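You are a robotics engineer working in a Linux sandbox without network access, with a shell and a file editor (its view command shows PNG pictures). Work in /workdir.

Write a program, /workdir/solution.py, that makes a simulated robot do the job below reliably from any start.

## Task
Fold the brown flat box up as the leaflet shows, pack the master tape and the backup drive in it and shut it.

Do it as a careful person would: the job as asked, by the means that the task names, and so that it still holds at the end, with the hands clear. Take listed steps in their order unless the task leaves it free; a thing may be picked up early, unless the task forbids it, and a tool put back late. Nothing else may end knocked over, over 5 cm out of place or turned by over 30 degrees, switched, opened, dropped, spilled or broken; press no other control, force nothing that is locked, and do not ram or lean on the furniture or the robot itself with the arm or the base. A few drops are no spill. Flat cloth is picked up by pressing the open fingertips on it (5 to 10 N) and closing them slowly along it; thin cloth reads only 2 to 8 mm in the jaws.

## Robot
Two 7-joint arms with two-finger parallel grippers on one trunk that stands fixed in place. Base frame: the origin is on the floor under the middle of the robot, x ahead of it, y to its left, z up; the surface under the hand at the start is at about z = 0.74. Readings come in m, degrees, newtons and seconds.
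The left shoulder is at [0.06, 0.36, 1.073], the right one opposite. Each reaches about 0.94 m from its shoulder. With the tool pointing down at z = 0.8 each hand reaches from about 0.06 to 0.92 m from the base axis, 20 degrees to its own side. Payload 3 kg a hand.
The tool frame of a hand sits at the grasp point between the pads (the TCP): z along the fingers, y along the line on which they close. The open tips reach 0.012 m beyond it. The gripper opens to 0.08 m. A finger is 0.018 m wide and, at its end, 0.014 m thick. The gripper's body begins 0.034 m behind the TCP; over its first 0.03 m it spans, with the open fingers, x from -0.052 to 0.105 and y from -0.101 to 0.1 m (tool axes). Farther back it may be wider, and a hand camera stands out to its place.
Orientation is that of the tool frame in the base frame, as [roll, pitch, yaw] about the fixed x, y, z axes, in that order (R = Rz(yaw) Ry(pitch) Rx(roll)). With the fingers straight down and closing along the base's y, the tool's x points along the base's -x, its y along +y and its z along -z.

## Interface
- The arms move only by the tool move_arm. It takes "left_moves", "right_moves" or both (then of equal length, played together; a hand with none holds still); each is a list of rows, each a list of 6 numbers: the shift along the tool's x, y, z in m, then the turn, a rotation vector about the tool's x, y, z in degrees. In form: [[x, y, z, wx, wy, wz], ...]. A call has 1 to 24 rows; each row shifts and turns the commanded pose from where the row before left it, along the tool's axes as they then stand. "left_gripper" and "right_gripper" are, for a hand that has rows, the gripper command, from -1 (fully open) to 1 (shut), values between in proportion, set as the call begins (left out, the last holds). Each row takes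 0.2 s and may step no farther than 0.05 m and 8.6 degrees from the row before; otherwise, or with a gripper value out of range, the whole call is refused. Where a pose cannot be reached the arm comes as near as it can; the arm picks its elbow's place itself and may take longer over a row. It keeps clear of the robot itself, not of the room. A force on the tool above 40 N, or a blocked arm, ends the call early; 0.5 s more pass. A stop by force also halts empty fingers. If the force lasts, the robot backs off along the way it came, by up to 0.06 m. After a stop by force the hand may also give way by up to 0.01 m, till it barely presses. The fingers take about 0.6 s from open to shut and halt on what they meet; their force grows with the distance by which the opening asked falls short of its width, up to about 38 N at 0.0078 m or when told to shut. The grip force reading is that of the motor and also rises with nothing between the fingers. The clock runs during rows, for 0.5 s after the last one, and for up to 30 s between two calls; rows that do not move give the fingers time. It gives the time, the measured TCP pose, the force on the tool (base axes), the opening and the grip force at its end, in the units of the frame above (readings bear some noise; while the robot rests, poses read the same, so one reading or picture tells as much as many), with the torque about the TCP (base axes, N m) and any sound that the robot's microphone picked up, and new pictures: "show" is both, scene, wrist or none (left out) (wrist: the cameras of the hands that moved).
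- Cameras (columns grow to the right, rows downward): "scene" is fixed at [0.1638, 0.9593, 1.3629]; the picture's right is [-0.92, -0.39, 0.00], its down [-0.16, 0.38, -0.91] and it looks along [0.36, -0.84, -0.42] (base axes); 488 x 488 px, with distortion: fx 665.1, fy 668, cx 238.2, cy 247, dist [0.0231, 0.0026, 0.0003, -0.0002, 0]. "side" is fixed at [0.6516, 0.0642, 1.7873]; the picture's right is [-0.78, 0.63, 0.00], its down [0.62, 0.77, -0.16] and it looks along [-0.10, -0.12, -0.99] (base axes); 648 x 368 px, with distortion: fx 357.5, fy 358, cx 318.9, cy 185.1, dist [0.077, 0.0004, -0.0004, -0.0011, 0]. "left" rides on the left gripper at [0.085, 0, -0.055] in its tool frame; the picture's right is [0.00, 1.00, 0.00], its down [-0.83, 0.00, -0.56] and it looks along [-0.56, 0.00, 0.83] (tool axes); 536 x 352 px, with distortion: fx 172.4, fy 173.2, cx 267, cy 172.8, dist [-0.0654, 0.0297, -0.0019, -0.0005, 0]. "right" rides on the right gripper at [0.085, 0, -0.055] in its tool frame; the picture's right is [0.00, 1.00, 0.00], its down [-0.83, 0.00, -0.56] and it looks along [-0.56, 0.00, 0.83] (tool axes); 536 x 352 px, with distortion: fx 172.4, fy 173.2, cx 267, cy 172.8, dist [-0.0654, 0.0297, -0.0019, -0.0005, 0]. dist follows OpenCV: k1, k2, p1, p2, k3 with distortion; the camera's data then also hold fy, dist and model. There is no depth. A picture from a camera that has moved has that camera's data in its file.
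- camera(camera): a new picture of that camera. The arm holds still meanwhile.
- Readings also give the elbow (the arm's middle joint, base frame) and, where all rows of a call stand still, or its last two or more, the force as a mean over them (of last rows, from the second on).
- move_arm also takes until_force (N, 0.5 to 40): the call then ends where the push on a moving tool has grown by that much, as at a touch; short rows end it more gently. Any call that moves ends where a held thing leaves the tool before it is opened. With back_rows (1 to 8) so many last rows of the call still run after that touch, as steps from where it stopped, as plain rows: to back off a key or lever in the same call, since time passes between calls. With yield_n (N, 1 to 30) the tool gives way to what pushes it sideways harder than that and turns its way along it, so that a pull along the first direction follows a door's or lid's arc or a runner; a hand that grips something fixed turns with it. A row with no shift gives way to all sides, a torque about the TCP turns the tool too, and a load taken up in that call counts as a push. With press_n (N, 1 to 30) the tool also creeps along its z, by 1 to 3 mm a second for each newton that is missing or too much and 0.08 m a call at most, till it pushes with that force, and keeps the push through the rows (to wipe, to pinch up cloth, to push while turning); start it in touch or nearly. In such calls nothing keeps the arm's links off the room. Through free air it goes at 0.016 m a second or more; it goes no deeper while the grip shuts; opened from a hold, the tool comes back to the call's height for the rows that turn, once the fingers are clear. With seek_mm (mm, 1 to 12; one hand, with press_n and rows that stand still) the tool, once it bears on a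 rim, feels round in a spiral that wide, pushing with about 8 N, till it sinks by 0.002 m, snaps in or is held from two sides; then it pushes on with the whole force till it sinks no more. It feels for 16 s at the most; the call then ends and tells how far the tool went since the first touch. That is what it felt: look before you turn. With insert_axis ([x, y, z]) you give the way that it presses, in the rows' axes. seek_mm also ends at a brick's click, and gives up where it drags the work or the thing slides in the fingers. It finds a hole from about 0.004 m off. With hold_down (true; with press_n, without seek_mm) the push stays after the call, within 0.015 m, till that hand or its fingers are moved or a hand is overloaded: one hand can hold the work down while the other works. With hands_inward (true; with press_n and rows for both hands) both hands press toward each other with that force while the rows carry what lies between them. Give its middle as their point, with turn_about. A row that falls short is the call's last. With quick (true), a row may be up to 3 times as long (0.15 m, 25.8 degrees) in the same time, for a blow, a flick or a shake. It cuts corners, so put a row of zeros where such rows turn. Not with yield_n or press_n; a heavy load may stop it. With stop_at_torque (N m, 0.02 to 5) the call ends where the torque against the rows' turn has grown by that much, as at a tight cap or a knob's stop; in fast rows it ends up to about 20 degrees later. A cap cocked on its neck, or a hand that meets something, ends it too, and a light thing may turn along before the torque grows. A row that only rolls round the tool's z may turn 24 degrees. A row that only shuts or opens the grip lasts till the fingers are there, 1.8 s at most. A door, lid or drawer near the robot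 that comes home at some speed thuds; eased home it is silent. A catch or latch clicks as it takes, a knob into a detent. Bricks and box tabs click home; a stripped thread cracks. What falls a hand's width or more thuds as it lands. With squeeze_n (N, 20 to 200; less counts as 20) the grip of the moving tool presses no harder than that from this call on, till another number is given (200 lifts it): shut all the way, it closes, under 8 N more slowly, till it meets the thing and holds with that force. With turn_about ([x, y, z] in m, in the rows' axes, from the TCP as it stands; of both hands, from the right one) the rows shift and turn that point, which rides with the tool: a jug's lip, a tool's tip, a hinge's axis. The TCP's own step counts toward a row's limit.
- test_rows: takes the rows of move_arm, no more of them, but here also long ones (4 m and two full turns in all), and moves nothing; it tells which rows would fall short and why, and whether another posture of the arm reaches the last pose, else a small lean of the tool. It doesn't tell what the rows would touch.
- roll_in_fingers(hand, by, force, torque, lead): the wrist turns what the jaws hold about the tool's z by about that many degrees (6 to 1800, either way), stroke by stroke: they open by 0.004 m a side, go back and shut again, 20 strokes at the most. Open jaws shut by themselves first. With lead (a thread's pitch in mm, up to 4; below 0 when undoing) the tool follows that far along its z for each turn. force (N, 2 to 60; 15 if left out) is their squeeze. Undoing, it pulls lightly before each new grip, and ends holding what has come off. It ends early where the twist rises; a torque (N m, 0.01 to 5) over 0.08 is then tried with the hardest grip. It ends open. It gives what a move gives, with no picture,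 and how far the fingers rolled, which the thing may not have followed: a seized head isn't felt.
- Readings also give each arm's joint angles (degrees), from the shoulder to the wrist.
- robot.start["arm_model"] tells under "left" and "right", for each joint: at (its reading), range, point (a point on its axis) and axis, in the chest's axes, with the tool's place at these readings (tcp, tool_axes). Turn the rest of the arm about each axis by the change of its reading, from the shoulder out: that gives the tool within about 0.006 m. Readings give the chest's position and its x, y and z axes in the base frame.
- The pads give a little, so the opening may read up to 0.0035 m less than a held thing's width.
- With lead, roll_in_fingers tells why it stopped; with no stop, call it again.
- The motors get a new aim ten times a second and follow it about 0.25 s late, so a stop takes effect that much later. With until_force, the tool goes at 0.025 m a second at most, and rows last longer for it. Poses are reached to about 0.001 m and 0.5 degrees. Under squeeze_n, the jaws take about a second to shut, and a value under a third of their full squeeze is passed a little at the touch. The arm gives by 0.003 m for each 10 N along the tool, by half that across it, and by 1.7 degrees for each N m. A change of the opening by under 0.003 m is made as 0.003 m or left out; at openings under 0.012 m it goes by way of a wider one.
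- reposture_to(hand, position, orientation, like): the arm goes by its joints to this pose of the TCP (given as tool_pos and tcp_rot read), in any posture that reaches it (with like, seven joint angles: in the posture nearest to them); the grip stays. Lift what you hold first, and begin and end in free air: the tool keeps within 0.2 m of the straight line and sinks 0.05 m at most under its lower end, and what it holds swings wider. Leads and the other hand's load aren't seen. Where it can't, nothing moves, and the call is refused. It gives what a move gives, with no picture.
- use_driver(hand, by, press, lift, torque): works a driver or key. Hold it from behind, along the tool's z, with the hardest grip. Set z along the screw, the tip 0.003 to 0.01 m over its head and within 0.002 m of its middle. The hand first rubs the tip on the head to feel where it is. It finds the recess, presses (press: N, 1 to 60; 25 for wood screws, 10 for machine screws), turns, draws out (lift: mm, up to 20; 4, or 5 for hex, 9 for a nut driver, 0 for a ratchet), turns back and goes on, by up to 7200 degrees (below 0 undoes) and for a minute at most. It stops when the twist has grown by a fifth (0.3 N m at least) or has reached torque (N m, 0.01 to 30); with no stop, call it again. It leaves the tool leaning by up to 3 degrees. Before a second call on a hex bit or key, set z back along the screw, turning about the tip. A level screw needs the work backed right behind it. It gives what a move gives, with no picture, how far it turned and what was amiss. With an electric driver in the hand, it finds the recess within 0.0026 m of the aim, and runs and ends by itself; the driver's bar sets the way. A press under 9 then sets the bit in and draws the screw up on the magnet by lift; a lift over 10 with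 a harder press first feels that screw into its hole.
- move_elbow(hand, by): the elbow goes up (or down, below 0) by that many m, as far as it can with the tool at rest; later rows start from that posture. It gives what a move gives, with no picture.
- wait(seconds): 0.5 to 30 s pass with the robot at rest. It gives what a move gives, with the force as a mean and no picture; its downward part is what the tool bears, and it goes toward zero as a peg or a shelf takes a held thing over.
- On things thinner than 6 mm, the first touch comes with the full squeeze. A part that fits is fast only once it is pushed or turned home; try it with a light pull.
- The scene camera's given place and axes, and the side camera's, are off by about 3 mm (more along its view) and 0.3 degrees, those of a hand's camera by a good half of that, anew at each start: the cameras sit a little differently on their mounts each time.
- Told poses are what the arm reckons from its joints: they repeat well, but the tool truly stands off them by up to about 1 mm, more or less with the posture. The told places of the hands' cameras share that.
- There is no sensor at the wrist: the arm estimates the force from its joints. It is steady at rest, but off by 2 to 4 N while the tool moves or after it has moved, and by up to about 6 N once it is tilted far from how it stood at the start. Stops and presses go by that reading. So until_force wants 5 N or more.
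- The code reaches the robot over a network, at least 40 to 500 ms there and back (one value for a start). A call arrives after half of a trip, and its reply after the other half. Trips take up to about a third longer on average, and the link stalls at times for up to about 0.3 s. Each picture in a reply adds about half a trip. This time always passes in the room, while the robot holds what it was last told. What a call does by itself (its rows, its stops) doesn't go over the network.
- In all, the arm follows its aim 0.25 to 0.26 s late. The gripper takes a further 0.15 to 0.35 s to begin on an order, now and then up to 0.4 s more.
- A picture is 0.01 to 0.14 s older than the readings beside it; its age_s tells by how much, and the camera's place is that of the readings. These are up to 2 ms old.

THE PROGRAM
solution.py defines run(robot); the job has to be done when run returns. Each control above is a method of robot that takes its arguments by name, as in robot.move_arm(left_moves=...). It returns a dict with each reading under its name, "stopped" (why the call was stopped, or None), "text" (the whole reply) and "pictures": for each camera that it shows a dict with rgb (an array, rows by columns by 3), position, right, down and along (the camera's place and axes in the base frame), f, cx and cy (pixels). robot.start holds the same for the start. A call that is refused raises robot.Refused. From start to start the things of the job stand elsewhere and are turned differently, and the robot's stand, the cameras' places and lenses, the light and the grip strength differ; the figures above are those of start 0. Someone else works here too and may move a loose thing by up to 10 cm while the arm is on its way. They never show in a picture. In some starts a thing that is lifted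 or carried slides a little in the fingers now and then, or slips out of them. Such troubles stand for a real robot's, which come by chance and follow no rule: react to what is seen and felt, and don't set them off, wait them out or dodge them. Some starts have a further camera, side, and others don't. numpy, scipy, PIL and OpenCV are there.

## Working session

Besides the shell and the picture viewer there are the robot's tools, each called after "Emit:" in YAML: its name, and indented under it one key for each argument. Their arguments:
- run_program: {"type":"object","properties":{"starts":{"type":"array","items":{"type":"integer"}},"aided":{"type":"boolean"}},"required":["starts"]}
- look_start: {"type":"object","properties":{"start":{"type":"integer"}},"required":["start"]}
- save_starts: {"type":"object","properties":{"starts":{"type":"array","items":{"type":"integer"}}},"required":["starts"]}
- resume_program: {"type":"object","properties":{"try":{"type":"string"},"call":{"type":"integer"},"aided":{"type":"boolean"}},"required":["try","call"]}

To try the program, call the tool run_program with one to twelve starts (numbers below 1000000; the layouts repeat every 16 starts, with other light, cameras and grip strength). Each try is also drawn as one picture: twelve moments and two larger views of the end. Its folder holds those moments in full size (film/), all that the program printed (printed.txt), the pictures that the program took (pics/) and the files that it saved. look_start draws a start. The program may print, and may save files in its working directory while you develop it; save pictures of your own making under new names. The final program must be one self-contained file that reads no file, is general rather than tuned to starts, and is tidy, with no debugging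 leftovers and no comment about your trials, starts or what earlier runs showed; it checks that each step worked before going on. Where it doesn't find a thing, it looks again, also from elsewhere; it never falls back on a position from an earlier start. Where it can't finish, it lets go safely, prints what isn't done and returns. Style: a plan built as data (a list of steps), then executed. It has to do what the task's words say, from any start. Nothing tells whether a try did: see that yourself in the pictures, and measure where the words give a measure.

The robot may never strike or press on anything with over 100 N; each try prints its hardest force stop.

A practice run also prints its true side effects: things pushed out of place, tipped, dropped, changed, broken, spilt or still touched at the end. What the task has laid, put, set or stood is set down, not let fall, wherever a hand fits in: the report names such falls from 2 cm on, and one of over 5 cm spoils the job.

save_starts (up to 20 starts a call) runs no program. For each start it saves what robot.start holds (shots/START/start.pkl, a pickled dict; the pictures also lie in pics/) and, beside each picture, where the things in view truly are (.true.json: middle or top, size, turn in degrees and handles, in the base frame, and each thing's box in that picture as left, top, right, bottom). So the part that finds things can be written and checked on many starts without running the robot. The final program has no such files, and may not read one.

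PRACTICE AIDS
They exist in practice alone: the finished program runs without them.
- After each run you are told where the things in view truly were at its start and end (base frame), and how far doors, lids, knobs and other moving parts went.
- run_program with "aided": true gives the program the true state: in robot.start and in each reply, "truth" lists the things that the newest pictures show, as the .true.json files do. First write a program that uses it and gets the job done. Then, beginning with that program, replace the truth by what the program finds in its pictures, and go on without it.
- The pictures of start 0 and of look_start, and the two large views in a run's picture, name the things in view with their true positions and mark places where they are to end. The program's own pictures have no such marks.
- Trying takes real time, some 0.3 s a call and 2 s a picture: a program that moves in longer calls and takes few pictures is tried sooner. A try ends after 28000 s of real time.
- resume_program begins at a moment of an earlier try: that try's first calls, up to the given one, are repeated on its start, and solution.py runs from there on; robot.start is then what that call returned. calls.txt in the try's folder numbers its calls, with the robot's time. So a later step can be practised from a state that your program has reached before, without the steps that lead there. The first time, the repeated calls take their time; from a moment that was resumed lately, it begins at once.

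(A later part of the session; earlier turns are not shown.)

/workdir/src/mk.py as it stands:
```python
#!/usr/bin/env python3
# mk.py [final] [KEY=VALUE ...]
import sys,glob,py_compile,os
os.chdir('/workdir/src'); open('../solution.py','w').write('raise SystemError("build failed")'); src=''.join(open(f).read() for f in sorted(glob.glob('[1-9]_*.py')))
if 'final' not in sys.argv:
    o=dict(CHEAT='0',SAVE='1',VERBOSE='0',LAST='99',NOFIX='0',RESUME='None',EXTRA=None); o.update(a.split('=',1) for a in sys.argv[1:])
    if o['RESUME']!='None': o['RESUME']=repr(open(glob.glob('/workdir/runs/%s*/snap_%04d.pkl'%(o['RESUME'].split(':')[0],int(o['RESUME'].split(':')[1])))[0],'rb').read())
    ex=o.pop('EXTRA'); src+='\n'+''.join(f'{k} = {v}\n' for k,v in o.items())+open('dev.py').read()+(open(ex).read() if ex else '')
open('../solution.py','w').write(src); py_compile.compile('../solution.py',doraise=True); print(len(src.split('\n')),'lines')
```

```bash
cd /workdir/src; tail -c +29001 6_act.py; cat 7_plan.py dev.py
```

```text
# ---------------------------------------------------------------------------------------- the plan

Step = namedtuple('Step', 'title action tries', defaults=(5,))


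class MarkLane(Action):
    """Mark the part of the table that the folding will take, and the blank's way there."""

    def __init__(self, plan):
        self.plan = plan

    def run(self, job):
        job.room.mind()
        stops = job.itinerary(needs_of(self.plan, job.box))
        blanks = [np.concatenate(job.box.hulls({**job.box.state, 'x': x, 'y': y, 'yaw': yaw}))
                  for x, y, yaw in without_halts(job.route(stops[0]))]
        corners = np.c_[both_sides((195, -230), (195, 350)), np.zeros(4)]
        areas = [corners @ frame.axes.T + frame.origin for frame in itertools.starmap(Frame, stops)]
        job.lane = footprint(blanks, 50) | footprint(map(np.concatenate, zip(areas, areas[1:])))
        self.finished = True


def make_plan():
    plan = [Step('look over the table', Survey())]
    plan += [Step('choose where to fold', MarkLane(plan))]
    plan += [Step(f'move the {name} out of the way', Clear(name)) for name in GOODS]
    plan += [Step(f'feel the table with the {hand} hand', FeelTable(hand)) for hand in (RIGHT, LEFT)]
    plan += [Step('calibrate the cameras', Calibrate())]
    plan += [Step(f'fold up the {hand} side', FoldSide(hand)) for hand in SIDE]
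    plan += [Step(f'turn in the {hand} {end} ear', TurnEar(hand, end)) for hand in (RIGHT, LEFT) for end in ('front', 'back')]
    plan += [Step('crease the inner wall', BendInnerWall()),
             Step('raise the front wall', RaiseFront()),
             Step('lock the inner wall in its slots', LockFront()),
             Step('fold up the flap', Crease(LEFT, 'flap', -42, (48, 72), holding(8, 165, -90, 18), 118))]
    plan += [Step(f'fold up the {hand} wing',
                  Crease(hand, f'{hand} wing', 195, (85, 106), holding(-55 * side, 195, 90 + 90 * side), 165, 14))
             for hand, side in SIDE.items()]
    plan += [Step('raise the back wall', RaiseLid()),
             Step('pack the master tape', Pack('master tape', -26, -44)),
             Step('pack the backup drive', Pack('backup drive', 31, 31)),
             Step('shut the lid', Shut())]
    return plan


def needs_of(steps, box):
    """The room that each of these steps takes, with the box as the steps before it leave it."""
    angles, needs = dict(box.state), []
    for step in (step for step in steps if step.action.stances):
        needs.append(Needs(step.action.stances, outline(box, angles), step.action.feet, step.action.yaws, step.action.together))
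        angles.update({name: min(least + 8, most) for name, (least, most) in step.action.goal.items()})
    return needs


def execute(job, plan):
    """Do the steps in their order, each until it is seen to have worked; gives those that are left."""
    tries, index = Counter(), 0
    while index < len(plan):
        step = plan[index]
        if step.action.done(job):
            index += 1
            continue
        if tries[index] == step.tries:
            break
        tries[index] += 1
        print(step.title)
        try:
            if step.action.stances:
                job.make_room(needs_of(plan[index:], job.box))
            step.action.run(job)
            step.action.check(job)
        except Trouble as trouble:
            print(f'  {trouble}')
            job.let_go()
            with suppress(Trouble):
                if job.room:
                    job.survey([job.box], step.action.doubts)
                    step.action.check(job)
    return plan[index:]


def run(robot):
    job, left = Job(robot), make_plan()
    try:
        left = execute(job, left)
    finally:
        job.let_go()
        print('not done: ' + '; '.join(step.title for step in left) if left else 'the box is packed and shut')

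# ======================================================================== practice hooks
import pickle, time, traceback
np.set_printoptions(precision=1, suppress=True, linewidth=220)
LOG = open('log.txt', 'w'); JOINTS = open('joints.pkl', 'wb'); D = type('D', (), dict(n=0, truth={}, job=None, looks=[], t0=time.time()))
def log(*a): print(D.n, *a, file=LOG, flush=True)
_print = print
def print(*a, **k):
    if 'file' in k: return _print(*a, **k)
    log('##', *[str(x)[:90] for x in a], '[%.0fs]' % D.job.link.last['time_s'] if D.job else ''); _print(str(a[0])[:80]) if str(a[0]).startswith(('not done', 'the box is', '  ')) else None
ABBR = {'right side':'RS','left side':'LS','right back ear':'RBE','left back ear':'LBE','right front ear':'RFE','left front ear':'LFE','back wall':'BW','lid':'LID','flap':'LF','right wing':'RW','left wing':'LW','front wall':'FW','wall top':'WT','inner wall':'IW'}
def truth_of(ts):
    o = {}
    for t in ts:
        n = t['name']
        if n == 'brown flat box' or n in GOODS:
            o.setdefault('box' if n[1] == 'r' else n, {}).update(x=t['centre'][0]*1000, y=t['centre'][1]*1000, yaw=t['yaw'], tilt=t['tilt'], cz=t['centre'][2]*1000)
        elif 'now' in t:
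            k = n[15:].replace('lid wing', 'wing').replace('lid flap', 'flap')
            if k in ABBR: o.setdefault('box', {})[k] = t['now']
    return o
_call = Link.call
def call(self, control, **kw):
    D.n += 1
    try: r = _call(self, control, **kw)
    except Trouble as e: log('  REFUSED', str(e)[:200]); raise
    if control == 'camera':
        for k, v in truth_of(r.get('truth', [])).items(): D.truth.setdefault(k, {}).update(v)
    if r.get('stopped') and 'until_force' not in kw: log('  STOP', r['stopped'][8:150])
    for l in r['text'].split('\n'):
        if 'heard' in l: log('  SND', l[:80])
    if control == 'move_arm' and ('short' in r['text'] or 'reach' in r['text']): log('  TXT', [l for l in r['text'].split('\n') if 'short' in l or 'reach' in l][0][:200])
    if control != 'camera':
        for n in SIDE:
            if n+'_moves' in kw or kw.get('hand') == n: pickle.dump((D.n, n, control, kw.get(n+'_moves', kw.get('like')), r[n+'_joint angles'], r[n+'_tool_pos'], r[n+'_tcp_rot'], r[n+'_force']), JOINTS); JOINTS.flush()
    if control == 'reposture_to' and VERBOSE: log('  fly', kw['hand'], vec(*kw['position'])*1000, vec(*r[kw['hand']+'_joint angles']).round(), vec(*r[kw['hand']+'_elbow'])*1000)
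    if control == 'move_arm':
        y = r['right_elbow'][1]*1000
        if D.job and D.job.room and y < D.job.room.wall+95: log('  ELBOW', y)
    return r
Link.call = call
_init = Job.__init__
def init(self, robot):
    if 'arm_model' not in robot.start: robot.start['arm_model'] = AM['arm_model']
    _init(self, robot); D.job = self
Job.__init__ = init
_rec = recognise
def recognise(thing, views, creases=None, radius=120, turn=24, ground=TABLE):
    t0 = time.time(); s, q = _rec(thing, views, creases, radius, turn, ground); T = dict(D.truth.get(thing.name, {})); o = []
    if 'x' in T:
        dy = wrap(s['yaw']-T['yaw']) if thing.name == 'box' else wrap(2*(s['yaw']-T['yaw']))/2
        o += ['err', vec(s['x']-T['x'], s['y']-T['y'], dy), 't%g' % T['tilt'] if T['tilt'] else '']
    o += ['%s %.0f/%.0f' % (ABBR[k], s[k], T.get(k, -99)) for k in ABBR if k in s and (k in (creases or {}) or abs(s[k]-T.get(k, s[k])) > 7)]
    log('  see', thing.name[:6], len(views), vec(s['x'], s['y'], wrap(s['yaw'])).round(), 'q%.2f' % q, *o, '%.1fs' % (time.time()-t0) if time.time()-t0 > 4 else '')
    if SAVE:
        pickle.dump(dict(n=D.n, name=thing.name, state=dict(thing.state), creases=creases, radius=radius, turn=turn, ground=ground, truth=T, got=s, q=q,
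                         views=[(v.raw, v.lens.mount.copy(), v.lens.table_colour) for v in views]), open('look_%04d_%s.pkl' % (D.n, thing.name[:3]), 'wb'))
    if CHEAT and 'x' in T and len(views) == 1:
        s = {**s, **{k: v for k, v in T.items() if k in s and k != 'yaw'}, 'yaw': s['yaw']-dy}; q = 1
    return s, q
_vinit = View.__init__
def vinit(self, picture, lens, tool, opening):
    _vinit(self, picture, lens, tool, opening)
    self.raw = ({**picture, 'rgb': cv2.imencode('.png', np.asarray(picture['rgb']))[1]}, tuple(tool), opening)
View.__init__ = vinit
_itin = Job.itinerary
def itinerary(self, needs):
    s = _itin(self, needs); near = self.box.place
    if not np.array_equal(s[0], near): log('  place', near, self.room.margins(needs[0], near[None])[0].round(), '->', *['%d:%d,%d,%d' % (i, *p) for i, p in enumerate(s) if i == 0 or (p != s[i-1]).any()], 'min', min(self.room.margins(n, p[None]).min() for n, p in zip(needs, s)).round())
    return s
Job.itinerary = itinerary
def st(h, tag='', at=TIP):
    p = D.job.box.frame.local(h.pose); log('  ', tag, h.name[0], p.p+p.axes@at, 'F', D.job.box.frame.axes.T@h.reading('force'), 'w%.1f' % h.opening)
def peek(h, tag='', keys=None):
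    h.link.call('camera', camera=h.name); T = D.truth['box']
    log('  peek', tag, '%d %d %g' % (T['x'], T['y'], T['yaw']), *['%s=%.0f' % (ABBR[k], T[k]) for k in ABBR if k in T and (ABBR[k] in keys if keys else abs(T[k]) > .5)])
def snapshot(job, index):
    pickle.dump(dict(n=D.n, index=index, box=job.box.state, goods={k: t.state for k, t in job.goods.items()}, offset={k: h.offset for k, h in job.hands.items()}, lane=np.packbits(job.lane) if job.lane is not False else None,
                     room=job.room and dict(edge=job.room.edge, wall=job.room.wall, shoulders=job.room.shoulders, fixed_low=np.packbits(job.room.fixed_low), fixed_tall=np.packbits(job.room.fixed_tall)),
                     lens={k: (h.lens.mount, h.lens.table_colour) for k, h in job.hands.items()}, aim={k: tuple(h.aim) for k, h in job.hands.items()}, AM=job.link.robot.start.get('arm_model')), open('snap_%04d.pkl' % D.n, 'wb'))
def restore(job, S):
    un = lambda b: np.unpackbits(b)[:GRID[..., 0].size].reshape(GRID.shape[:2]) > 0
    job.box.state = S['box']; D.n = S['n']
    for k, s in S['goods'].items(): job.goods[k].state = s
    if S['lane'] is not None: job.lane = un(S['lane'])
    job.room = Room.__new__(Room); job.room.__dict__.update(S['room']); job.room.fixed_low = un(S['room']['fixed_low']); job.room.fixed_tall = un(S['room']['fixed_tall']); job.room.mind()
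    for k, h in job.hands.items(): h.lens.mount, h.lens.table_colour = S['lens'][k]; h.aim = Pose(*S['aim'][k]); h.offset = S['offset'][k]
class Halt(BaseException): pass
def run(robot):
    global AM
    S = pickle.loads(RESUME) if RESUME else None
    if S: AM = {'arm_model': S['AM']}
    job, plan = Job(robot), make_plan(); first = 0
    if S: restore(job, S); first = S['index']
    for i, s in enumerate(plan):
        def wrapd(s=s, i=i, f=s.action.run):
            def g(job):
                if i > LAST: raise Halt
                snapshot(job, i); f(job)
                if i == 0: log('  room edge %.0f wall %.0f' % (job.room.edge, job.room.wall))
                if isinstance(s.action, Calibrate): log('  mount', *[np.r_[h.lens.mount*(1, 1, 1, 10, 10, 10), h.offset] for h in job.hands.values()])
            return g
        s.action.run = wrapd()
        def chk(job, s=s, f=s.action.check):
            f(job)
            if not s.action.done(job): log('  -> NOT OK')
        s.action.check = chk
        if i < first: s.action.done = lambda job: True
    if NOFIX:
        def lg(self): raise Halt
        Job.let_go = lg
    try:
        left = execute(job, plan[:LAST+1]); snapshot(job, LAST+1-len(left))
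        if LAST >= len(plan)-1 or left: job.let_go()
        print('not done: '+left[0].title if left else 'the box is done')
    except Halt: log('halt')
    except Exception: log(traceback.format_exc()[-700:]); _print('crash')
    log('real %.0fs' % (time.time()-D.t0))
```

```bash
cd /workdir/src; ./mk.py; df -h /workdir | tail -1; du -sh /workdir/runs
```

```text
1766 lines
/dev/vda        252G  2.6G   79G   4% /
1.1G	/workdir/runs
```

Emit:
run_program:
  starts: [17,18,19,20,21,22,25,30]
  aided: true

```text
start 17: the program ran to its end; ended at 1117 s after 588 calls; force stops 1, the hardest at 44 N; side effects: none; picture: runs/104_start17/film.png
truly, at the start (base frame, m): brown flat box middle [0.517, -0.051, 0.741], turned -124.0 degrees; master tape middle [0.708, 0.113, 0.748], turned 129.0 degrees; brown flat box inside top [0.519, -0.052, 0.743], turned -124.0 degrees; backup drive middle [0.48, 0.165, 0.749], turned -7.0 degrees; brown strip knob middle [0.468, 0.226, 0.749], turned -80.0 degrees; yellow key cap middle [0.528, 0.226, 0.747], turned -78.0 degrees; brown flat box right back ear middle [0.537, -0.195, 0.741], turned to 0.0 degrees (shut 90.0, open 0.0); white strip knob middle [0.528, 0.278, 0.749], turned -65.0 degrees; brown flat box right lid wing middle [0.622, -0.241, 0.741], turned to 0.0 degrees (shut 90.0, open 0.0); orange fader cap middle [0.468, 0.278, 0.748], turned -105.0 degrees; purple strip knob middle [0.408, 0.278, 0.749], turned -110.0 degrees; brown flat box left front ear middle [0.495, 0.095, 0.741], turned to -0.0 degrees (shut 90.0, open 0.0); green strip knob middle [0.528, 0.33, 0.749], turned -45.0 degrees; red key cap middle [0.468, 0.33, 0.747], turned -78.0 degrees; brown flat box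 back wall middle [0.598, -0.106, 0.741], turned to -0.0 degrees (shut 90.0, open 0.0); brown flat box right side middle [0.456, -0.14, 0.741], turned to 0.0 degrees (shut 90.0, open 0.0)
truly, at the end (base frame, m): brown flat box middle [0.481, 0.001, 0.741], turned -50.0 degrees; master tape middle [0.451, 0.032, 0.751], turned -140.0 degrees; brown flat box inside top [0.482, 0.002, 0.743], turned -50.0 degrees; backup drive middle [0.508, -0.032, 0.752], turned 39.0 degrees; brown strip knob middle [0.408, 0.33, 0.749], turned -125.0 degrees; red key cap middle [0.468, 0.33, 0.747], turned -78.0 degrees; purple strip knob middle [0.408, 0.278, 0.749], turned -110.0 degrees; orange fader cap middle [0.468, 0.278, 0.748], turned -105.0 degrees; green strip knob middle [0.528, 0.33, 0.749], turned -45.0 degrees; channel strip plinth middle [0.463, 0.59, 0.782], turned -90.0 degrees; white strip knob middle [0.528, 0.278, 0.749], turned -65.0 degrees; brown strip knob middle [0.468, 0.226, 0.749], turned -80.0 degrees; channel strip hood middle [0.583, 0.59, 0.765], turned -90.0 degrees; leaflet middle [0.69, -0.522, 0.873], turned -102.0 degrees; yellow key cap middle [0.528, 0.226, 0.747], turned -78.0 degrees
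truly, parts that move: brown flat box right back ear turns from 90 (shut) to 0 (open) degrees: 0 at the start, -78.9 to 158.6 on the way, 89.5 at the end; brown flat box right lid wing turns from 90 (shut) to 0 (open) degrees: 0 at the start, 0 to 172 on the way, 99.7 at the end; brown flat box left front ear turns from 90 (shut) to 0 (open) degrees: -0 at the start, -78.9 to 159.7 on the way, 89.5 at the end; brown flat box back wall turns from 90 (shut) to 0 (open) degrees: -0 at the start, -0.4 to 90.6 on the way, 89.4 at the end; brown flat box right side turns from 90 (shut) to 0 (open) degrees: 0 at the start, -0.1 to 161.4 on the way, 89.7 at the end; brown flat box lid turns from 90 (shut) to 0 (open) degrees: 0 at the start, -0.1 to 92.5 on the way, 92.5 at the end; brown flat box lid flap turns from 90 (shut) to 0 (open) degrees: 0 at the start, 0 to 111.9 on the way, 87.6 at the end; brown flat box right front ear turns from 90 (shut) to 0 (open) degrees: -0 at the start, -78.8 to 157.3 on the way, 89.5 at the end
  the left hand stopped in row 24 (left hand): the force on the tool passed its 
the box is done

start 18: the program ran to its end; ended at 1216 s after 613 calls; force stops 1, the hardest at 40 N; side effects: none; picture: runs/104_start18/film.png
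truly, at the start (base frame, m): brown flat box middle [0.469, -0.132, 0.741], turned -87.0 degrees; master tape middle [0.426, 0.209, 0.748], turned 96.0 degrees; brown flat box inside top [0.47, -0.132, 0.743], turned -87.0 degrees; backup drive middle [0.634, 0.104, 0.749], turned -165.0 degrees; brown flat box right side middle [0.474, -0.24, 0.741], turned to 0.0 degrees (shut 90.0, open 0.0); brown flat box right back ear middle [0.571, -0.236, 0.741], turned to 0.0 degrees (shut 90.0, open 0.0); brown flat box back wall middle [0.567, -0.128, 0.741], turned to -0.0 degrees (shut 90.0, open 0.0); brown flat box right lid wing middle [0.667, -0.221, 0.741], turned to 0.0 degrees (shut 90.0, open 0.0); brown flat box right front ear middle [0.373, -0.245, 0.741], turned to -0.0 degrees (shut 90.0, open 0.0); brown flat box lid middle [0.66, -0.123, 0.741], turned to 0.0 degrees (shut 90.0, open 0.0); brown strip knob middle [0.518, 0.226, 0.749], turned -80.0 degrees; brown flat box front wall middle [0.37, -0.137, 0.741], turned to -0.0 degrees (shut 90.0, open 0.0); yellow key cap middle [0.578, 0.226, 0.747], turned -78.0 degrees; orange fader cap middle [0.518, 0.278, 0.748], turned -105.0 degrees; brown flat box wall top middle [0.345, -0.138, 0.741], turned to -0.0 degrees (shut 90.0, open 0.0); purple strip knob middle [0.458, 0.278, 0.749], turned -110.0 degrees
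truly, at the end (base frame, m): brown flat box middle [0.494, -0.021, 0.741], turned -60.0 degrees; brown flat box inside top [0.495, -0.02, 0.743], turned -60.0 degrees; backup drive middle [0.509, -0.046, 0.752], turned -150.0 degrees; brown strip knob middle [0.458, 0.33, 0.749], turned -125.0 degrees; purple strip knob middle [0.458, 0.278, 0.749], turned -110.0 degrees; red key cap middle [0.518, 0.33, 0.747], turned -78.0 degrees; channel strip plinth middle [0.513, 0.59, 0.782], turned -90.0 degrees; orange fader cap middle [0.518, 0.278, 0.748], turned -105.0 degrees; green strip knob middle [0.578, 0.33, 0.749], turned -45.0 degrees; leaflet middle [0.679, -0.532, 0.873], turned -101.0 degrees; brown strip knob middle [0.518, 0.226, 0.749], turned -80.0 degrees; white strip knob middle [0.578, 0.278, 0.749], turned -65.0 degrees; channel strip hood middle [0.633, 0.59, 0.765], turned -90.0 degrees; yellow key cap middle [0.578, 0.226, 0.747], turned -78.0 degrees
truly, parts that move: brown flat box right side turns from 90 (shut) to 0 (open) degrees: 0 at the start, -0.1 to 161.5 on the way, 90.1 at the end; brown flat box right back ear turns from 90 (shut) to 0 (open) degrees: 0 at the start, -78.8 to 161.3 on the way, 89.5 at the end; brown flat box back wall turns from 90 (shut) to 0 (open) degrees: -0 at the start, -0.3 to 90.6 on the way, 89.8 at the end; brown flat box right lid wing turns from 90 (shut) to 0 (open) degrees: 0 at the start, -0.1 to 172 on the way, 94.9 at the end; brown flat box right front ear turns from 90 (shut) to 0 (open) degrees: -0 at the start, -78.9 to 161.1 on the way, 89.5 at the end; brown flat box lid turns from 90 (shut) to 0 (open) degrees: 0 at the start, -0.1 to 91.3 on the way, 91.3 at the end; brown flat box front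 wall turns from 90 (shut) to 0 (open) degrees: -0 at the start, -0.1 to 90.7 on the way, 89.4 at the end; brown flat box wall top turns from 90 (shut) to 0 (open) degrees: -0 at the start, -0 to 82.5 on the way, 81.1 at the end
  the right hand stopped in row 2 (left hand): the force on the tool passed its 
the box is done

start 19: the program ran to its end; ended at 1440 s after 727 calls; force stops 5, the hardest at 53 N; side effects: none; picture: runs/104_start19/film.png
truly, at the start (base frame, m): brown flat box middle [0.509, -0.211, 0.741], turned -103.0 degrees; master tape middle [0.421, 0.037, 0.748], turned -40.0 degrees; brown flat box inside top [0.511, -0.212, 0.743], turned -103.0 degrees; backup drive middle [0.578, 0.004, 0.749], turned -110.0 degrees; leaflet middle [0.595, -0.616, 0.873], turned -95.0 degrees; yellow key cap middle [0.528, 0.126, 0.747], turned -78.0 degrees; brown strip knob middle [0.468, 0.126, 0.749], turned -80.0 degrees; brown flat box right back ear middle [0.581, -0.338, 0.741], turned to 0.0 degrees (shut 90.0, open 0.0); white strip knob middle [0.528, 0.178, 0.749], turned -65.0 degrees; orange fader cap middle [0.468, 0.178, 0.748], turned -105.0 degrees; brown flat box right side middle [0.486, -0.317, 0.741], turned to 0.0 degrees (shut 90.0, open 0.0); purple strip knob middle [0.408, 0.178, 0.749], turned -110.0 degrees; green strip knob middle [0.528, 0.23, 0.749], turned -45.0 degrees; brown flat box right lid wing middle [0.677, -0.35, 0.741], turned to 0.0 degrees (shut 90.0, open 0.0); red key cap middle [0.468, 0.23, 0.747], turned -78.0 degrees; brown strip knob middle [0.408, 0.23, 0.749], turned -125.0 degrees
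truly, at the end (base frame, m): brown flat box middle [0.517, -0.079, 0.741], turned -40.0 degrees; master tape middle [0.483, -0.053, 0.751], turned 50.0 degrees; brown flat box inside top [0.518, -0.078, 0.743], turned -40.0 degrees; backup drive middle [0.538, -0.104, 0.752], turned 50.0 degrees; channel strip plinth middle [0.463, 0.49, 0.782], turned -90.0 degrees; channel strip hood middle [0.583, 0.49, 0.765], turned -90.0 degrees; brown strip knob middle [0.408, 0.23, 0.749], turned -125.0 degrees; leaflet middle [0.595, -0.616, 0.873], turned -95.0 degrees; red key cap middle [0.468, 0.23, 0.747], turned -78.0 degrees; green strip knob middle [0.528, 0.23, 0.749], turned -45.0 degrees; purple strip knob middle [0.408, 0.178, 0.749], turned -110.0 degrees; brown flat box wall top middle [0.469, -0.136, 0.785], turned to 86.9 degrees (shut 90.0, open 0.0); orange fader cap middle [0.468, 0.178, 0.748], turned -105.0 degrees; brown flat box right front ear middle [0.515, -0.174, 0.763], turned to 89.5 degrees (shut 90.0, open 0.0); brown flat box front wall middle [0.467, -0.138, 0.763], turned to 89.3 degrees (shut 90.0, open 0.0); white strip knob middle [0.528, 0.178, 0.749], turned -65.0 degrees
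truly, parts that move: brown flat box right back ear turns from 90 (shut) to 0 (open) degrees: 0 at the start, -78.9 to 162.4 on the way, 89.3 at the end; brown flat box right side turns from 90 (shut) to 0 (open) degrees: 0 at the start, -0.1 to 161.8 on the way, 89.9 at the end; brown flat box right lid wing turns from 90 (shut) to 0 (open) degrees: 0 at the start, -0.1 to 172 on the way, 95.2 at the end; brown flat box back wall turns from 90 (shut) to 0 (open) degrees: -0 at the start, -0.2 to 90.6 on the way, 87.3 at the end; brown flat box right front ear turns from 90 (shut) to 0 (open) degrees: -0 at the start, -78.9 to 161.5 on the way, 89.5 at the end; brown flat box lid turns from 90 (shut) to 0 (open) degrees: 0 at the start, -0.1 to 95.4 on the way, 95.4 at the end; brown flat box inner wall turns from 90 (shut) to 0 (open) degrees: 0 at the start, 0 to 109.3 on the way, 92.3 at the end; brown flat box wall top turns from 90 (shut) to 0 (open) degrees: -0 at the start, -0 to 100.8 on the way, 86.9 at the end
  the right hand stopped in row 15 (right hand): the force on the tool passed it
  a finger came down on something beside the backup drive
  the right hand stopped in row 4 (right hand): the force on the tool passed its
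  the right hand stopped in row 4 (right hand): the force on the tool passed its
  the right hand stopped in row 4 (right hand): the force on the tool passed its
  the right hand stopped in row 4 (right hand): the force on the tool passed its
not done: shut the lid

start 20: the program ran to its end; ended at 974 s after 494 calls; force stops 4, the hardest at 40 N; side effects: none; picture: runs/104_start20/film.png
truly, at the start (base frame, m): brown flat box middle [0.399, -0.129, 0.741], turned -87.0 degrees; master tape middle [0.345, 0.124, 0.748], turned 133.0 degrees; brown flat box inside top [0.401, -0.129, 0.743], turned -87.0 degrees; backup drive middle [0.634, 0.173, 0.749], turned -158.0 degrees; leaflet middle [0.58, -0.523, 0.873], turned -106.0 degrees; white strip knob middle [0.528, 0.278, 0.749], turned -65.0 degrees; yellow key cap middle [0.528, 0.226, 0.747], turned -78.0 degrees; brown strip knob middle [0.468, 0.226, 0.749], turned -80.0 degrees; orange fader cap middle [0.468, 0.278, 0.748], turned -105.0 degrees; green strip knob middle [0.528, 0.33, 0.749], turned -45.0 degrees; red key cap middle [0.468, 0.33, 0.747], turned -78.0 degrees; purple strip knob middle [0.408, 0.278, 0.749], turned -110.0 degrees; brown strip knob middle [0.408, 0.33, 0.749], turned -125.0 degrees; brown flat box right lid wing middle [0.598, -0.216, 0.741], turned to 0.0 degrees (shut 90.0, open 0.0); brown flat box right back ear middle [0.503, -0.231, 0.741], turned to 0.0 degrees (shut 90.0, open 0.0); brown flat box right side middle [0.405, -0.237, 0.741], turned to 0.0 degrees (shut 90.0, open 0.0)
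truly, at the end (base frame, m): brown flat box middle [0.523, 0.003, 0.742], turned -85.0 degrees; master tape middle [0.34, 0.28, 0.748], turned 179.0 degrees; brown flat box inside top [0.524, 0.004, 0.743], turned -85.0 degrees; backup drive middle [0.339, 0.54, 0.749], turned 150.0 degrees; leaflet middle [0.58, -0.523, 0.873], turned -106.0 degrees; brown strip knob middle [0.408, 0.33, 0.749], turned -125.0 degrees; red key cap middle [0.468, 0.33, 0.747], turned -78.0 degrees; purple strip knob middle [0.408, 0.278, 0.749], turned -110.0 degrees; orange fader cap middle [0.468, 0.278, 0.748], turned -105.0 degrees; green strip knob middle [0.528, 0.33, 0.749], turned -45.0 degrees; channel strip plinth middle [0.463, 0.59, 0.782], turned -90.0 degrees; white strip knob middle [0.528, 0.278, 0.749], turned -65.0 degrees; brown strip knob middle [0.468, 0.226, 0.749], turned -80.0 degrees; channel strip hood middle [0.583, 0.59, 0.765], turned -90.0 degrees; yellow key cap middle [0.528, 0.226, 0.747], turned -78.0 degrees
truly, parts that move: brown flat box right lid wing turns from 90 (shut) to 0 (open) degrees: 0 at the start, 0 to 0.1 on the way, 0.1 at the end; brown flat box right back ear turns from 90 (shut) to 0 (open) degrees: 0 at the start, -78.9 to 160.7 on the way, 81.5 at the end; brown flat box right side turns from 90 (shut) to 0 (open) degrees: 0 at the start, -0.1 to 161.5 on the way, 87.7 at the end; brown flat box lid turns from 90 (shut) to 0 (open) degrees: 0 at the start, -0.1 to 0.1 on the way, 0 at the end; brown flat box right front ear turns from 90 (shut) to 0 (open) degrees: -0 at the start, -78.9 to 160.5 on the way, 81.3 at the end; brown flat box front wall turns from 90 (shut) to 0 (open) degrees: -0 at the start, -2.3 to 0.1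 on the way, -0.7 at the end; brown flat box wall top turns from 90 (shut) to 0 (open) degrees: -0 at the start, -3.6 to 15.9 on the way, 0.7 at the end; brown flat box inner wall turns from 90 (shut) to 0 (open) degrees: -0 at the start, -0 to 154.6 on the way, 25.2 at the end
  the right hand stopped in row 5 (right hand): the force on the tool passed its
  the right hand stopped in row 5 (right hand): the force on the tool passed its
  the right hand stopped in row 5 (right hand): the force on the tool passed its
  the right hand stopped in row 5 (right hand): the force on the tool passed its
  the box does not stay where it is
not done: raise the front wall

start 21: the program ran to its end; ended at 1561 s after 702 calls; force stops 9, the hardest at 40 N; side effects: none; picture: runs/104_start21/film.png
truly, at the start (base frame, m): brown flat box middle [0.533, -0.095, 0.741], turned -93.0 degrees; master tape middle [0.445, 0.182, 0.748], turned 120.0 degrees; brown flat box inside top [0.534, -0.095, 0.743], turned -93.0 degrees; backup drive middle [0.591, 0.129, 0.749], turned 99.0 degrees; brown flat box right back ear middle [0.625, -0.207, 0.741], turned to 0.0 degrees (shut 90.0, open 0.0); brown flat box right lid wing middle [0.722, -0.202, 0.741], turned to 0.0 degrees (shut 90.0, open 0.0); brown flat box right side middle [0.528, -0.203, 0.741], turned to 0.0 degrees (shut 90.0, open 0.0); brown flat box back wall middle [0.631, -0.099, 0.741], turned to -0.0 degrees (shut 90.0, open 0.0); brown strip knob middle [0.518, 0.276, 0.749], turned -80.0 degrees; brown flat box lid middle [0.724, -0.103, 0.741], turned to 0.0 degrees (shut 90.0, open 0.0); yellow key cap middle [0.578, 0.276, 0.747], turned -78.0 degrees; leaflet middle [0.726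, -0.464, 0.873], turned -105.0 degrees; orange fader cap middle [0.518, 0.328, 0.748], turned -105.0 degrees; purple strip knob middle [0.458, 0.328, 0.749], turned -110.0 degrees; white strip knob middle [0.578, 0.328, 0.749], turned -65.0 degrees; brown flat box lid flap middle [0.812, -0.107, 0.741], turned to 0.0 degrees (shut 90.0, open 0.0)
truly, at the end (base frame, m): brown flat box middle [0.498, 0.018, 0.741], turned -61.0 degrees; master tape middle [0.478, 0.05, 0.751], turned -150.0 degrees; brown flat box inside top [0.499, 0.018, 0.743], turned -61.0 degrees; backup drive middle [0.377, 0.429, 0.749], turned 60.0 degrees; brown strip knob middle [0.458, 0.38, 0.749], turned -125.0 degrees; purple strip knob middle [0.458, 0.328, 0.749], turned -110.0 degrees; red key cap middle [0.518, 0.38, 0.747], turned -78.0 degrees; orange fader cap middle [0.518, 0.328, 0.748], turned -105.0 degrees; brown strip knob middle [0.518, 0.276, 0.749], turned -80.0 degrees; green strip knob middle [0.578, 0.38, 0.749], turned -45.0 degrees; white strip knob middle [0.578, 0.328, 0.749], turned -65.0 degrees; channel strip plinth middle [0.513, 0.64, 0.782], turned -90.0 degrees; yellow key cap middle [0.578, 0.276, 0.747], turned -78.0 degrees; brown flat box left lid wing middle [0.593, 0.165, 0.828], turned to 90.3 degrees (shut 90.0, open 0.0); leaflet middle [0.726, -0.464, 0.873], turned -105.0 degrees
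truly, parts that move: brown flat box right back ear turns from 90 (shut) to 0 (open) degrees: 0 at the start, -78.9 to 162.8 on the way, 84.5 at the end; brown flat box right lid wing turns from 90 (shut) to 0 (open) degrees: 0 at the start, 0 to 172 on the way, 96.3 at the end; brown flat box right side turns from 90 (shut) to 0 (open) degrees: 0 at the start, -0.1 to 161.5 on the way, 89.9 at the end; brown flat box back wall turns from 90 (shut) to 0 (open) degrees: -0 at the start, -0.6 to 55.1 on the way, 31 at the end; brown flat box lid turns from 90 (shut) to 0 (open) degrees: 0 at the start, -0.1 to 37.7 on the way, 13.8 at the end; brown flat box lid flap turns from 90 (shut) to 0 (open) degrees: 0 at the start, 0 to 116.1 on the way, 58.7 at the end; brown flat box right front ear turns from 90 (shut) to 0 (open) degrees: -0 at the start, -78.9 to 161.3 on the way, 89.5 at the end; brown flat box left back ear turns from 90 (shut) to 0 (open) degrees: 0 at the start, -78.9 to 160.5 on the way, 83.1 at the end
  the master tape is not in the jaws
  the right hand stopped in row 4 (right hand): the force on the tool passed its
  the right hand stopped in row 3 (right hand): the force on the tool passed its
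  the right hand stopped in row 15 (right hand): the force on the tool passed it
  the right hand stopped in row 6 (right hand): the force on the tool passed its
  the right hand stopped in row 3 (right hand): the force on the tool passed its
  the left hand stopped in row 4 (left hand): the force on the tool passed its l
  the left hand stopped in row 4 (left hand): the force on the tool passed its l
  the left hand stopped in row 4 (left hand): the force on the tool passed its l
  the left hand stopped in row 4 (left hand): the force on the tool passed its l
not done: pack the master tape

start 22: the program ran to its end; ended at 1063 s after 519 calls; force stops 4, the hardest at 42 N; side effects: none; picture: runs/104_start22/film.png
truly, at the start (base frame, m): brown flat box middle [0.502, -0.024, 0.741], turned -88.0 degrees; master tape middle [0.463, 0.205, 0.748], turned -174.0 degrees; brown flat box inside top [0.504, -0.024, 0.743], turned -88.0 degrees; backup drive middle [0.598, 0.251, 0.749], turned 88.0 degrees; brown strip knob middle [0.568, 0.326, 0.749], turned -80.0 degrees; purple strip knob middle [0.508, 0.378, 0.749], turned -110.0 degrees; orange fader cap middle [0.568, 0.378, 0.748], turned -105.0 degrees; yellow key cap middle [0.628, 0.326, 0.747], turned -78.0 degrees; brown flat box right back ear middle [0.603, -0.129, 0.741], turned to 0.0 degrees (shut 90.0, open 0.0); white strip knob middle [0.628, 0.378, 0.749], turned -65.0 degrees; brown strip knob middle [0.508, 0.43, 0.749], turned -125.0 degrees; red key cap middle [0.568, 0.43, 0.747], turned -78.0 degrees; brown flat box right side middle [0.505, -0.132, 0.741], turned to 0.0 degrees (shut 90.0, open 0.0); brown flat box right lid wing middle [0.699, -0.117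, 0.741], turned to 0.0 degrees (shut 90.0, open 0.0); brown flat box back wall middle [0.6, -0.021, 0.741], turned to -0.0 degrees (shut 90.0, open 0.0); green strip knob middle [0.628, 0.43, 0.749], turned -45.0 degrees
truly, at the end (base frame, m): brown flat box middle [0.572, 0.011, 0.742], turned -87.0 degrees; master tape middle [0.425, 0.319, 0.748], turned 91.0 degrees; brown flat box inside top [0.573, 0.011, 0.743], turned -87.0 degrees; backup drive middle [0.417, 0.449, 0.749], turned 90.0 degrees; brown strip knob middle [0.508, 0.43, 0.749], turned -125.0 degrees; purple strip knob middle [0.508, 0.378, 0.749], turned -110.0 degrees; red key cap middle [0.568, 0.43, 0.747], turned -78.0 degrees; orange fader cap middle [0.568, 0.378, 0.748], turned -105.0 degrees; brown strip knob middle [0.568, 0.326, 0.749], turned -80.0 degrees; green strip knob middle [0.628, 0.43, 0.749], turned -45.0 degrees; white strip knob middle [0.628, 0.378, 0.749], turned -65.0 degrees; yellow key cap middle [0.628, 0.326, 0.747], turned -78.0 degrees; leaflet middle [0.753, -0.423, 0.873], turned -101.0 degrees
truly, parts that move: brown flat box right back ear turns from 90 (shut) to 0 (open) degrees: 0 at the start, -78.8 to 162.3 on the way, 82.6 at the end; brown flat box right side turns from 90 (shut) to 0 (open) degrees: 0 at the start, -0.1 to 161.7 on the way, 89.3 at the end; brown flat box right lid wing turns from 90 (shut) to 0 (open) degrees: 0 at the start, 0 to 0.1 on the way, 0.1 at the end; brown flat box back wall turns from 90 (shut) to 0 (open) degrees: -0 at the start, -0.4 to 2.5 on the way, 0.3 at the end; brown flat box lid turns from 90 (shut) to 0 (open) degrees: 0 at the start, -0.1 to 0.2 on the way, 0 at the end; brown flat box right front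 ear turns from 90 (shut) to 0 (open) degrees: -0 at the start, -78.9 to 162.8 on the way, 82.8 at the end; brown flat box lid flap turns from 90 (shut) to 0 (open) degrees: 0 at the start, 0 to 0 on the way, -0 at the end; brown flat box left back ear turns from 90 (shut) to 0 (open) degrees: 0 at the start, -78.9 to 163.4 on the way, 83.4 at the end
  the backup drive is not in the jaws
  the right hand stopped in row 5 (right hand): the force on the tool passed its
  the right hand stopped in row 5 (right hand): the force on the tool passed its
  the right hand stopped in row 5 (right hand): the force on the tool passed its
  the right hand stopped in row 5 (right hand): the force on the tool passed its
  the box does not stay where it is
not done: raise the front wall

start 25: the program ran to its end; ended at 1726 s after 911 calls; force stops 3, the hardest at 40 N; side effects: none; picture: runs/104_start25/film.png
truly, at the start (base frame, m): brown flat box middle [0.508, -0.149, 0.741], turned 153.0 degrees; master tape middle [0.33, 0.054, 0.748], turned -43.0 degrees; brown flat box inside top [0.507, -0.15, 0.743], turned 153.0 degrees; backup drive middle [0.626, 0.068, 0.749], turned 83.0 degrees; brown flat box back wall middle [0.463, -0.237, 0.741], turned to -0.0 degrees (shut 90.0, open 0.0); brown flat box left back ear middle [0.56, -0.285, 0.741], turned to 0.0 degrees (shut 90.0, open 0.0); yellow key cap middle [0.528, 0.126, 0.747], turned -78.0 degrees; white strip knob middle [0.528, 0.178, 0.749], turned -65.0 degrees; brown strip knob middle [0.468, 0.126, 0.749], turned -80.0 degrees; brown flat box lid middle [0.421, -0.319, 0.741], turned to 0.0 degrees (shut 90.0, open 0.0); orange fader cap middle [0.468, 0.178, 0.748],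 turned -105.0 degrees; brown flat box left lid wing middle [0.507, -0.367, 0.741], turned to 0.0 degrees (shut 90.0, open 0.0); green strip knob middle [0.528, 0.23, 0.749], turned -45.0 degrees; brown flat box left side middle [0.604, -0.198, 0.741], turned to 0.0 degrees (shut 90.0, open 0.0); red key cap middle [0.468, 0.23, 0.747], turned -78.0 degrees; purple strip knob middle [0.408, 0.178, 0.749], turned -110.0 degrees
truly, at the end (base frame, m): brown flat box middle [0.54, -0.182, 0.741], turned -35.0 degrees; master tape middle [0.511, -0.159, 0.751], turned -124.0 degrees; brown flat box inside top [0.541, -0.181, 0.743], turned -35.0 degrees; backup drive middle [0.568, -0.196, 0.752], turned -129.0 degrees; channel strip plinth middle [0.463, 0.49, 0.782], turned -90.0 degrees; brown flat box wall top middle [0.498, -0.242, 0.785], turned to 81.9 degrees (shut 90.0, open 0.0); channel strip hood middle [0.583, 0.49, 0.765], turned -90.0 degrees; brown flat box front wall middle [0.496, -0.245, 0.763], turned to 89.4 degrees (shut 90.0, open 0.0); brown strip knob middle [0.408, 0.23, 0.749], turned -125.0 degrees; brown flat box inner wall middle [0.5, -0.239, 0.764], turned to 97.1 degrees (shut 90.0, open 0.0); brown flat box lid flap middle [0.503, -0.236, 0.766], turned to 87.7 degrees (shut 90.0, open 0.0); brown flat box right front ear middle [0.547, -0.276, 0.763], turned to 89.5 degrees (shut 90.0, open 0.0); brown flat box left front ear middle [0.449, -0.208, 0.763], turned to 89.5 degrees (shut 90.0, open 0.0); red key cap middle [0.468, 0.23, 0.747], turned -78.0 degrees; green strip knob middle [0.528, 0.23, 0.749], turned -45.0 degrees; purple strip knob middle [0.408, 0.178, 0.749], turned -110.0 degrees
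truly, parts that move: brown flat box back wall turns from 90 (shut) to 0 (open) degrees: -0 at the start, -0.6 to 90.6 on the way, 88.4 at the end; brown flat box left back ear turns from 90 (shut) to 0 (open) degrees: 0 at the start, -78.8 to 159.4 on the way, 89.4 at the end; brown flat box lid turns from 90 (shut) to 0 (open) degrees: 0 at the start, -0.3 to 92.1 on the way, 92.1 at the end; brown flat box left lid wing turns from 90 (shut) to 0 (open) degrees: 0 at the start, -0.1 to 172 on the way, 90.9 at the end; brown flat box left side turns from 90 (shut) to 0 (open) degrees: 0 at the start, -0.1 to 161.9 on the way, 89.1 at the end; brown flat box right back ear turns from 90 (shut) to 0 (open) degrees: 0 at the start, -78.9 to 159 on the way, 89.4 at the end; brown flat box right lid wing turns from 90 (shut) to 0 (open) degrees: 0 at the start, -0.1 to 172 on the way, 95 at the end; brown flat box lid flap turns from 90 (shut) to 0 (open) degrees: 0 at the start, 0 to 113 on the way, 87.7 at the end
  the right hand stopped in row 3 (right hand): the force on the tool passed its
  the right hand stopped in row 1 (left hand): the force on the tool passed its 
  the right hand stopped in row 1 (left hand): the force on the tool passed its 
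  a finger came down on something beside the master tape
  a finger came down on something beside the master tape
  a finger came down on something beside the master tape
the box is done

start 30: the program ran to its end; ended at 1156 s after 584 calls; force stops 2, the hardest at 40 N; side effects: none; picture: runs/104_start30/film.png
truly, at the start (base frame, m): brown flat box middle [0.599, -0.245, 0.741], turned -76.0 degrees; master tape middle [0.457, -0.038, 0.748], turned 150.0 degrees; brown flat box inside top [0.601, -0.245, 0.743], turned -76.0 degrees; backup drive middle [0.657, 0.011, 0.749], turned 121.0 degrees; brown flat box inner wall middle [0.456, -0.282, 0.741], turned to 0.0 degrees (shut 90.0, open 0.0); brown flat box wall top middle [0.48, -0.276, 0.741], turned to -0.0 degrees (shut 90.0, open 0.0); brown flat box right front ear middle [0.529, -0.375, 0.741], turned to -0.0 degrees (shut 90.0, open 0.0); brown flat box front wall middle [0.504, -0.269, 0.741], turned to -0.0 degrees (shut 90.0, open 0.0); yellow key cap middle [0.628, 0.126, 0.747], turned -78.0 degrees; brown flat box right side middle [0.626, -0.35, 0.741], turned to 0.0 degrees (shut 90.0, open 0.0); brown flat box left front ear middle [0.476, -0.165, 0.741], turned to -0.0 degrees (shut 90.0, open 0.0); white strip knob middle [0.628, 0.178, 0.749], turned -65.0 degrees; brown strip knob middle [0.568, 0.126, 0.749], turned -80.0 degrees; orange fader cap middle [0.568, 0.178, 0.748], turned -105.0 degrees; green strip knob middle [0.628, 0.23, 0.749], turned -45.0 degrees; red key cap middle [0.568, 0.23, 0.747], turned -78.0 degrees
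truly, at the end (base frame, m): brown flat box middle [0.602, -0.147, 0.742], turned -78.0 degrees; master tape middle [0.419, 0.222, 0.748], turned 90.0 degrees; brown flat box inside top [0.603, -0.147, 0.743], turned -78.0 degrees; backup drive middle [0.44, 0.359, 0.749], turned -180.0 degrees; channel strip plinth middle [0.563, 0.49, 0.782], turned -90.0 degrees; brown strip knob middle [0.508, 0.23, 0.749], turned -125.0 degrees; brown flat box right front ear middle [0.542, -0.221, 0.763], turned to 89.5 degrees (shut 90.0, open 0.0); brown flat box wall top middle [0.53, -0.163, 0.785], turned to 84.4 degrees (shut 90.0, open 0.0); red key cap middle [0.568, 0.23, 0.747], turned -78.0 degrees; purple strip knob middle [0.508, 0.178, 0.749], turned -110.0 degrees; brown flat box front wall middle [0.527, -0.163, 0.763], turned to 89.3 degrees (shut 90.0, open 0.0); brown flat box inner wall middle [0.534, -0.162, 0.764], turned to 94.6 degrees (shut 90.0, open 0.0); channel strip hood middle [0.683, 0.49, 0.765], turned -90.0 degrees; brown flat box right side middle [0.62, -0.232, 0.763], turned to 89.5 degrees (shut 90.0, open 0.0)
truly, parts that move: brown flat box inner wall turns from 90 (shut) to 0 (open) degrees: 0 at the start, 0 to 154.5 on the way, 94.6 at the end; brown flat box wall top turns from 90 (shut) to 0 (open) degrees: -0 at the start, -0 to 86.6 on the way, 84.4 at the end; brown flat box right front ear turns from 90 (shut) to 0 (open) degrees: -0 at the start, -78.9 to 160.9 on the way, 89.5 at the end; brown flat box front wall turns from 90 (shut) to 0 (open) degrees: -0 at the start, -0.3 to 90.7 on the way, 89.3 at the end; brown flat box right side turns from 90 (shut) to 0 (open) degrees: 0 at the start, -0.1 to 161.6 on the way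, 89.5 at the end; brown flat box left front ear turns from 90 (shut) to 0 (open) degrees: -0 at the start, -78.9 to 161.7 on the way, 89.5 at the end; brown flat box left side turns from 90 (shut) to 0 (open) degrees: 0 at the start, -0.1 to 161.7 on the way, 89.7 at the end; brown flat box right back ear turns from 90 (shut) to 0 (open) degrees: 0 at the start, -78.8 to 161.1 on the way, 82.5 at the end
  the right hand stopped in row 6 (right hand): the force on the tool passed its
  the right hand stopped in row 3 (right hand): the force on the tool passed its
not done: lock the inner wall in its slots
```

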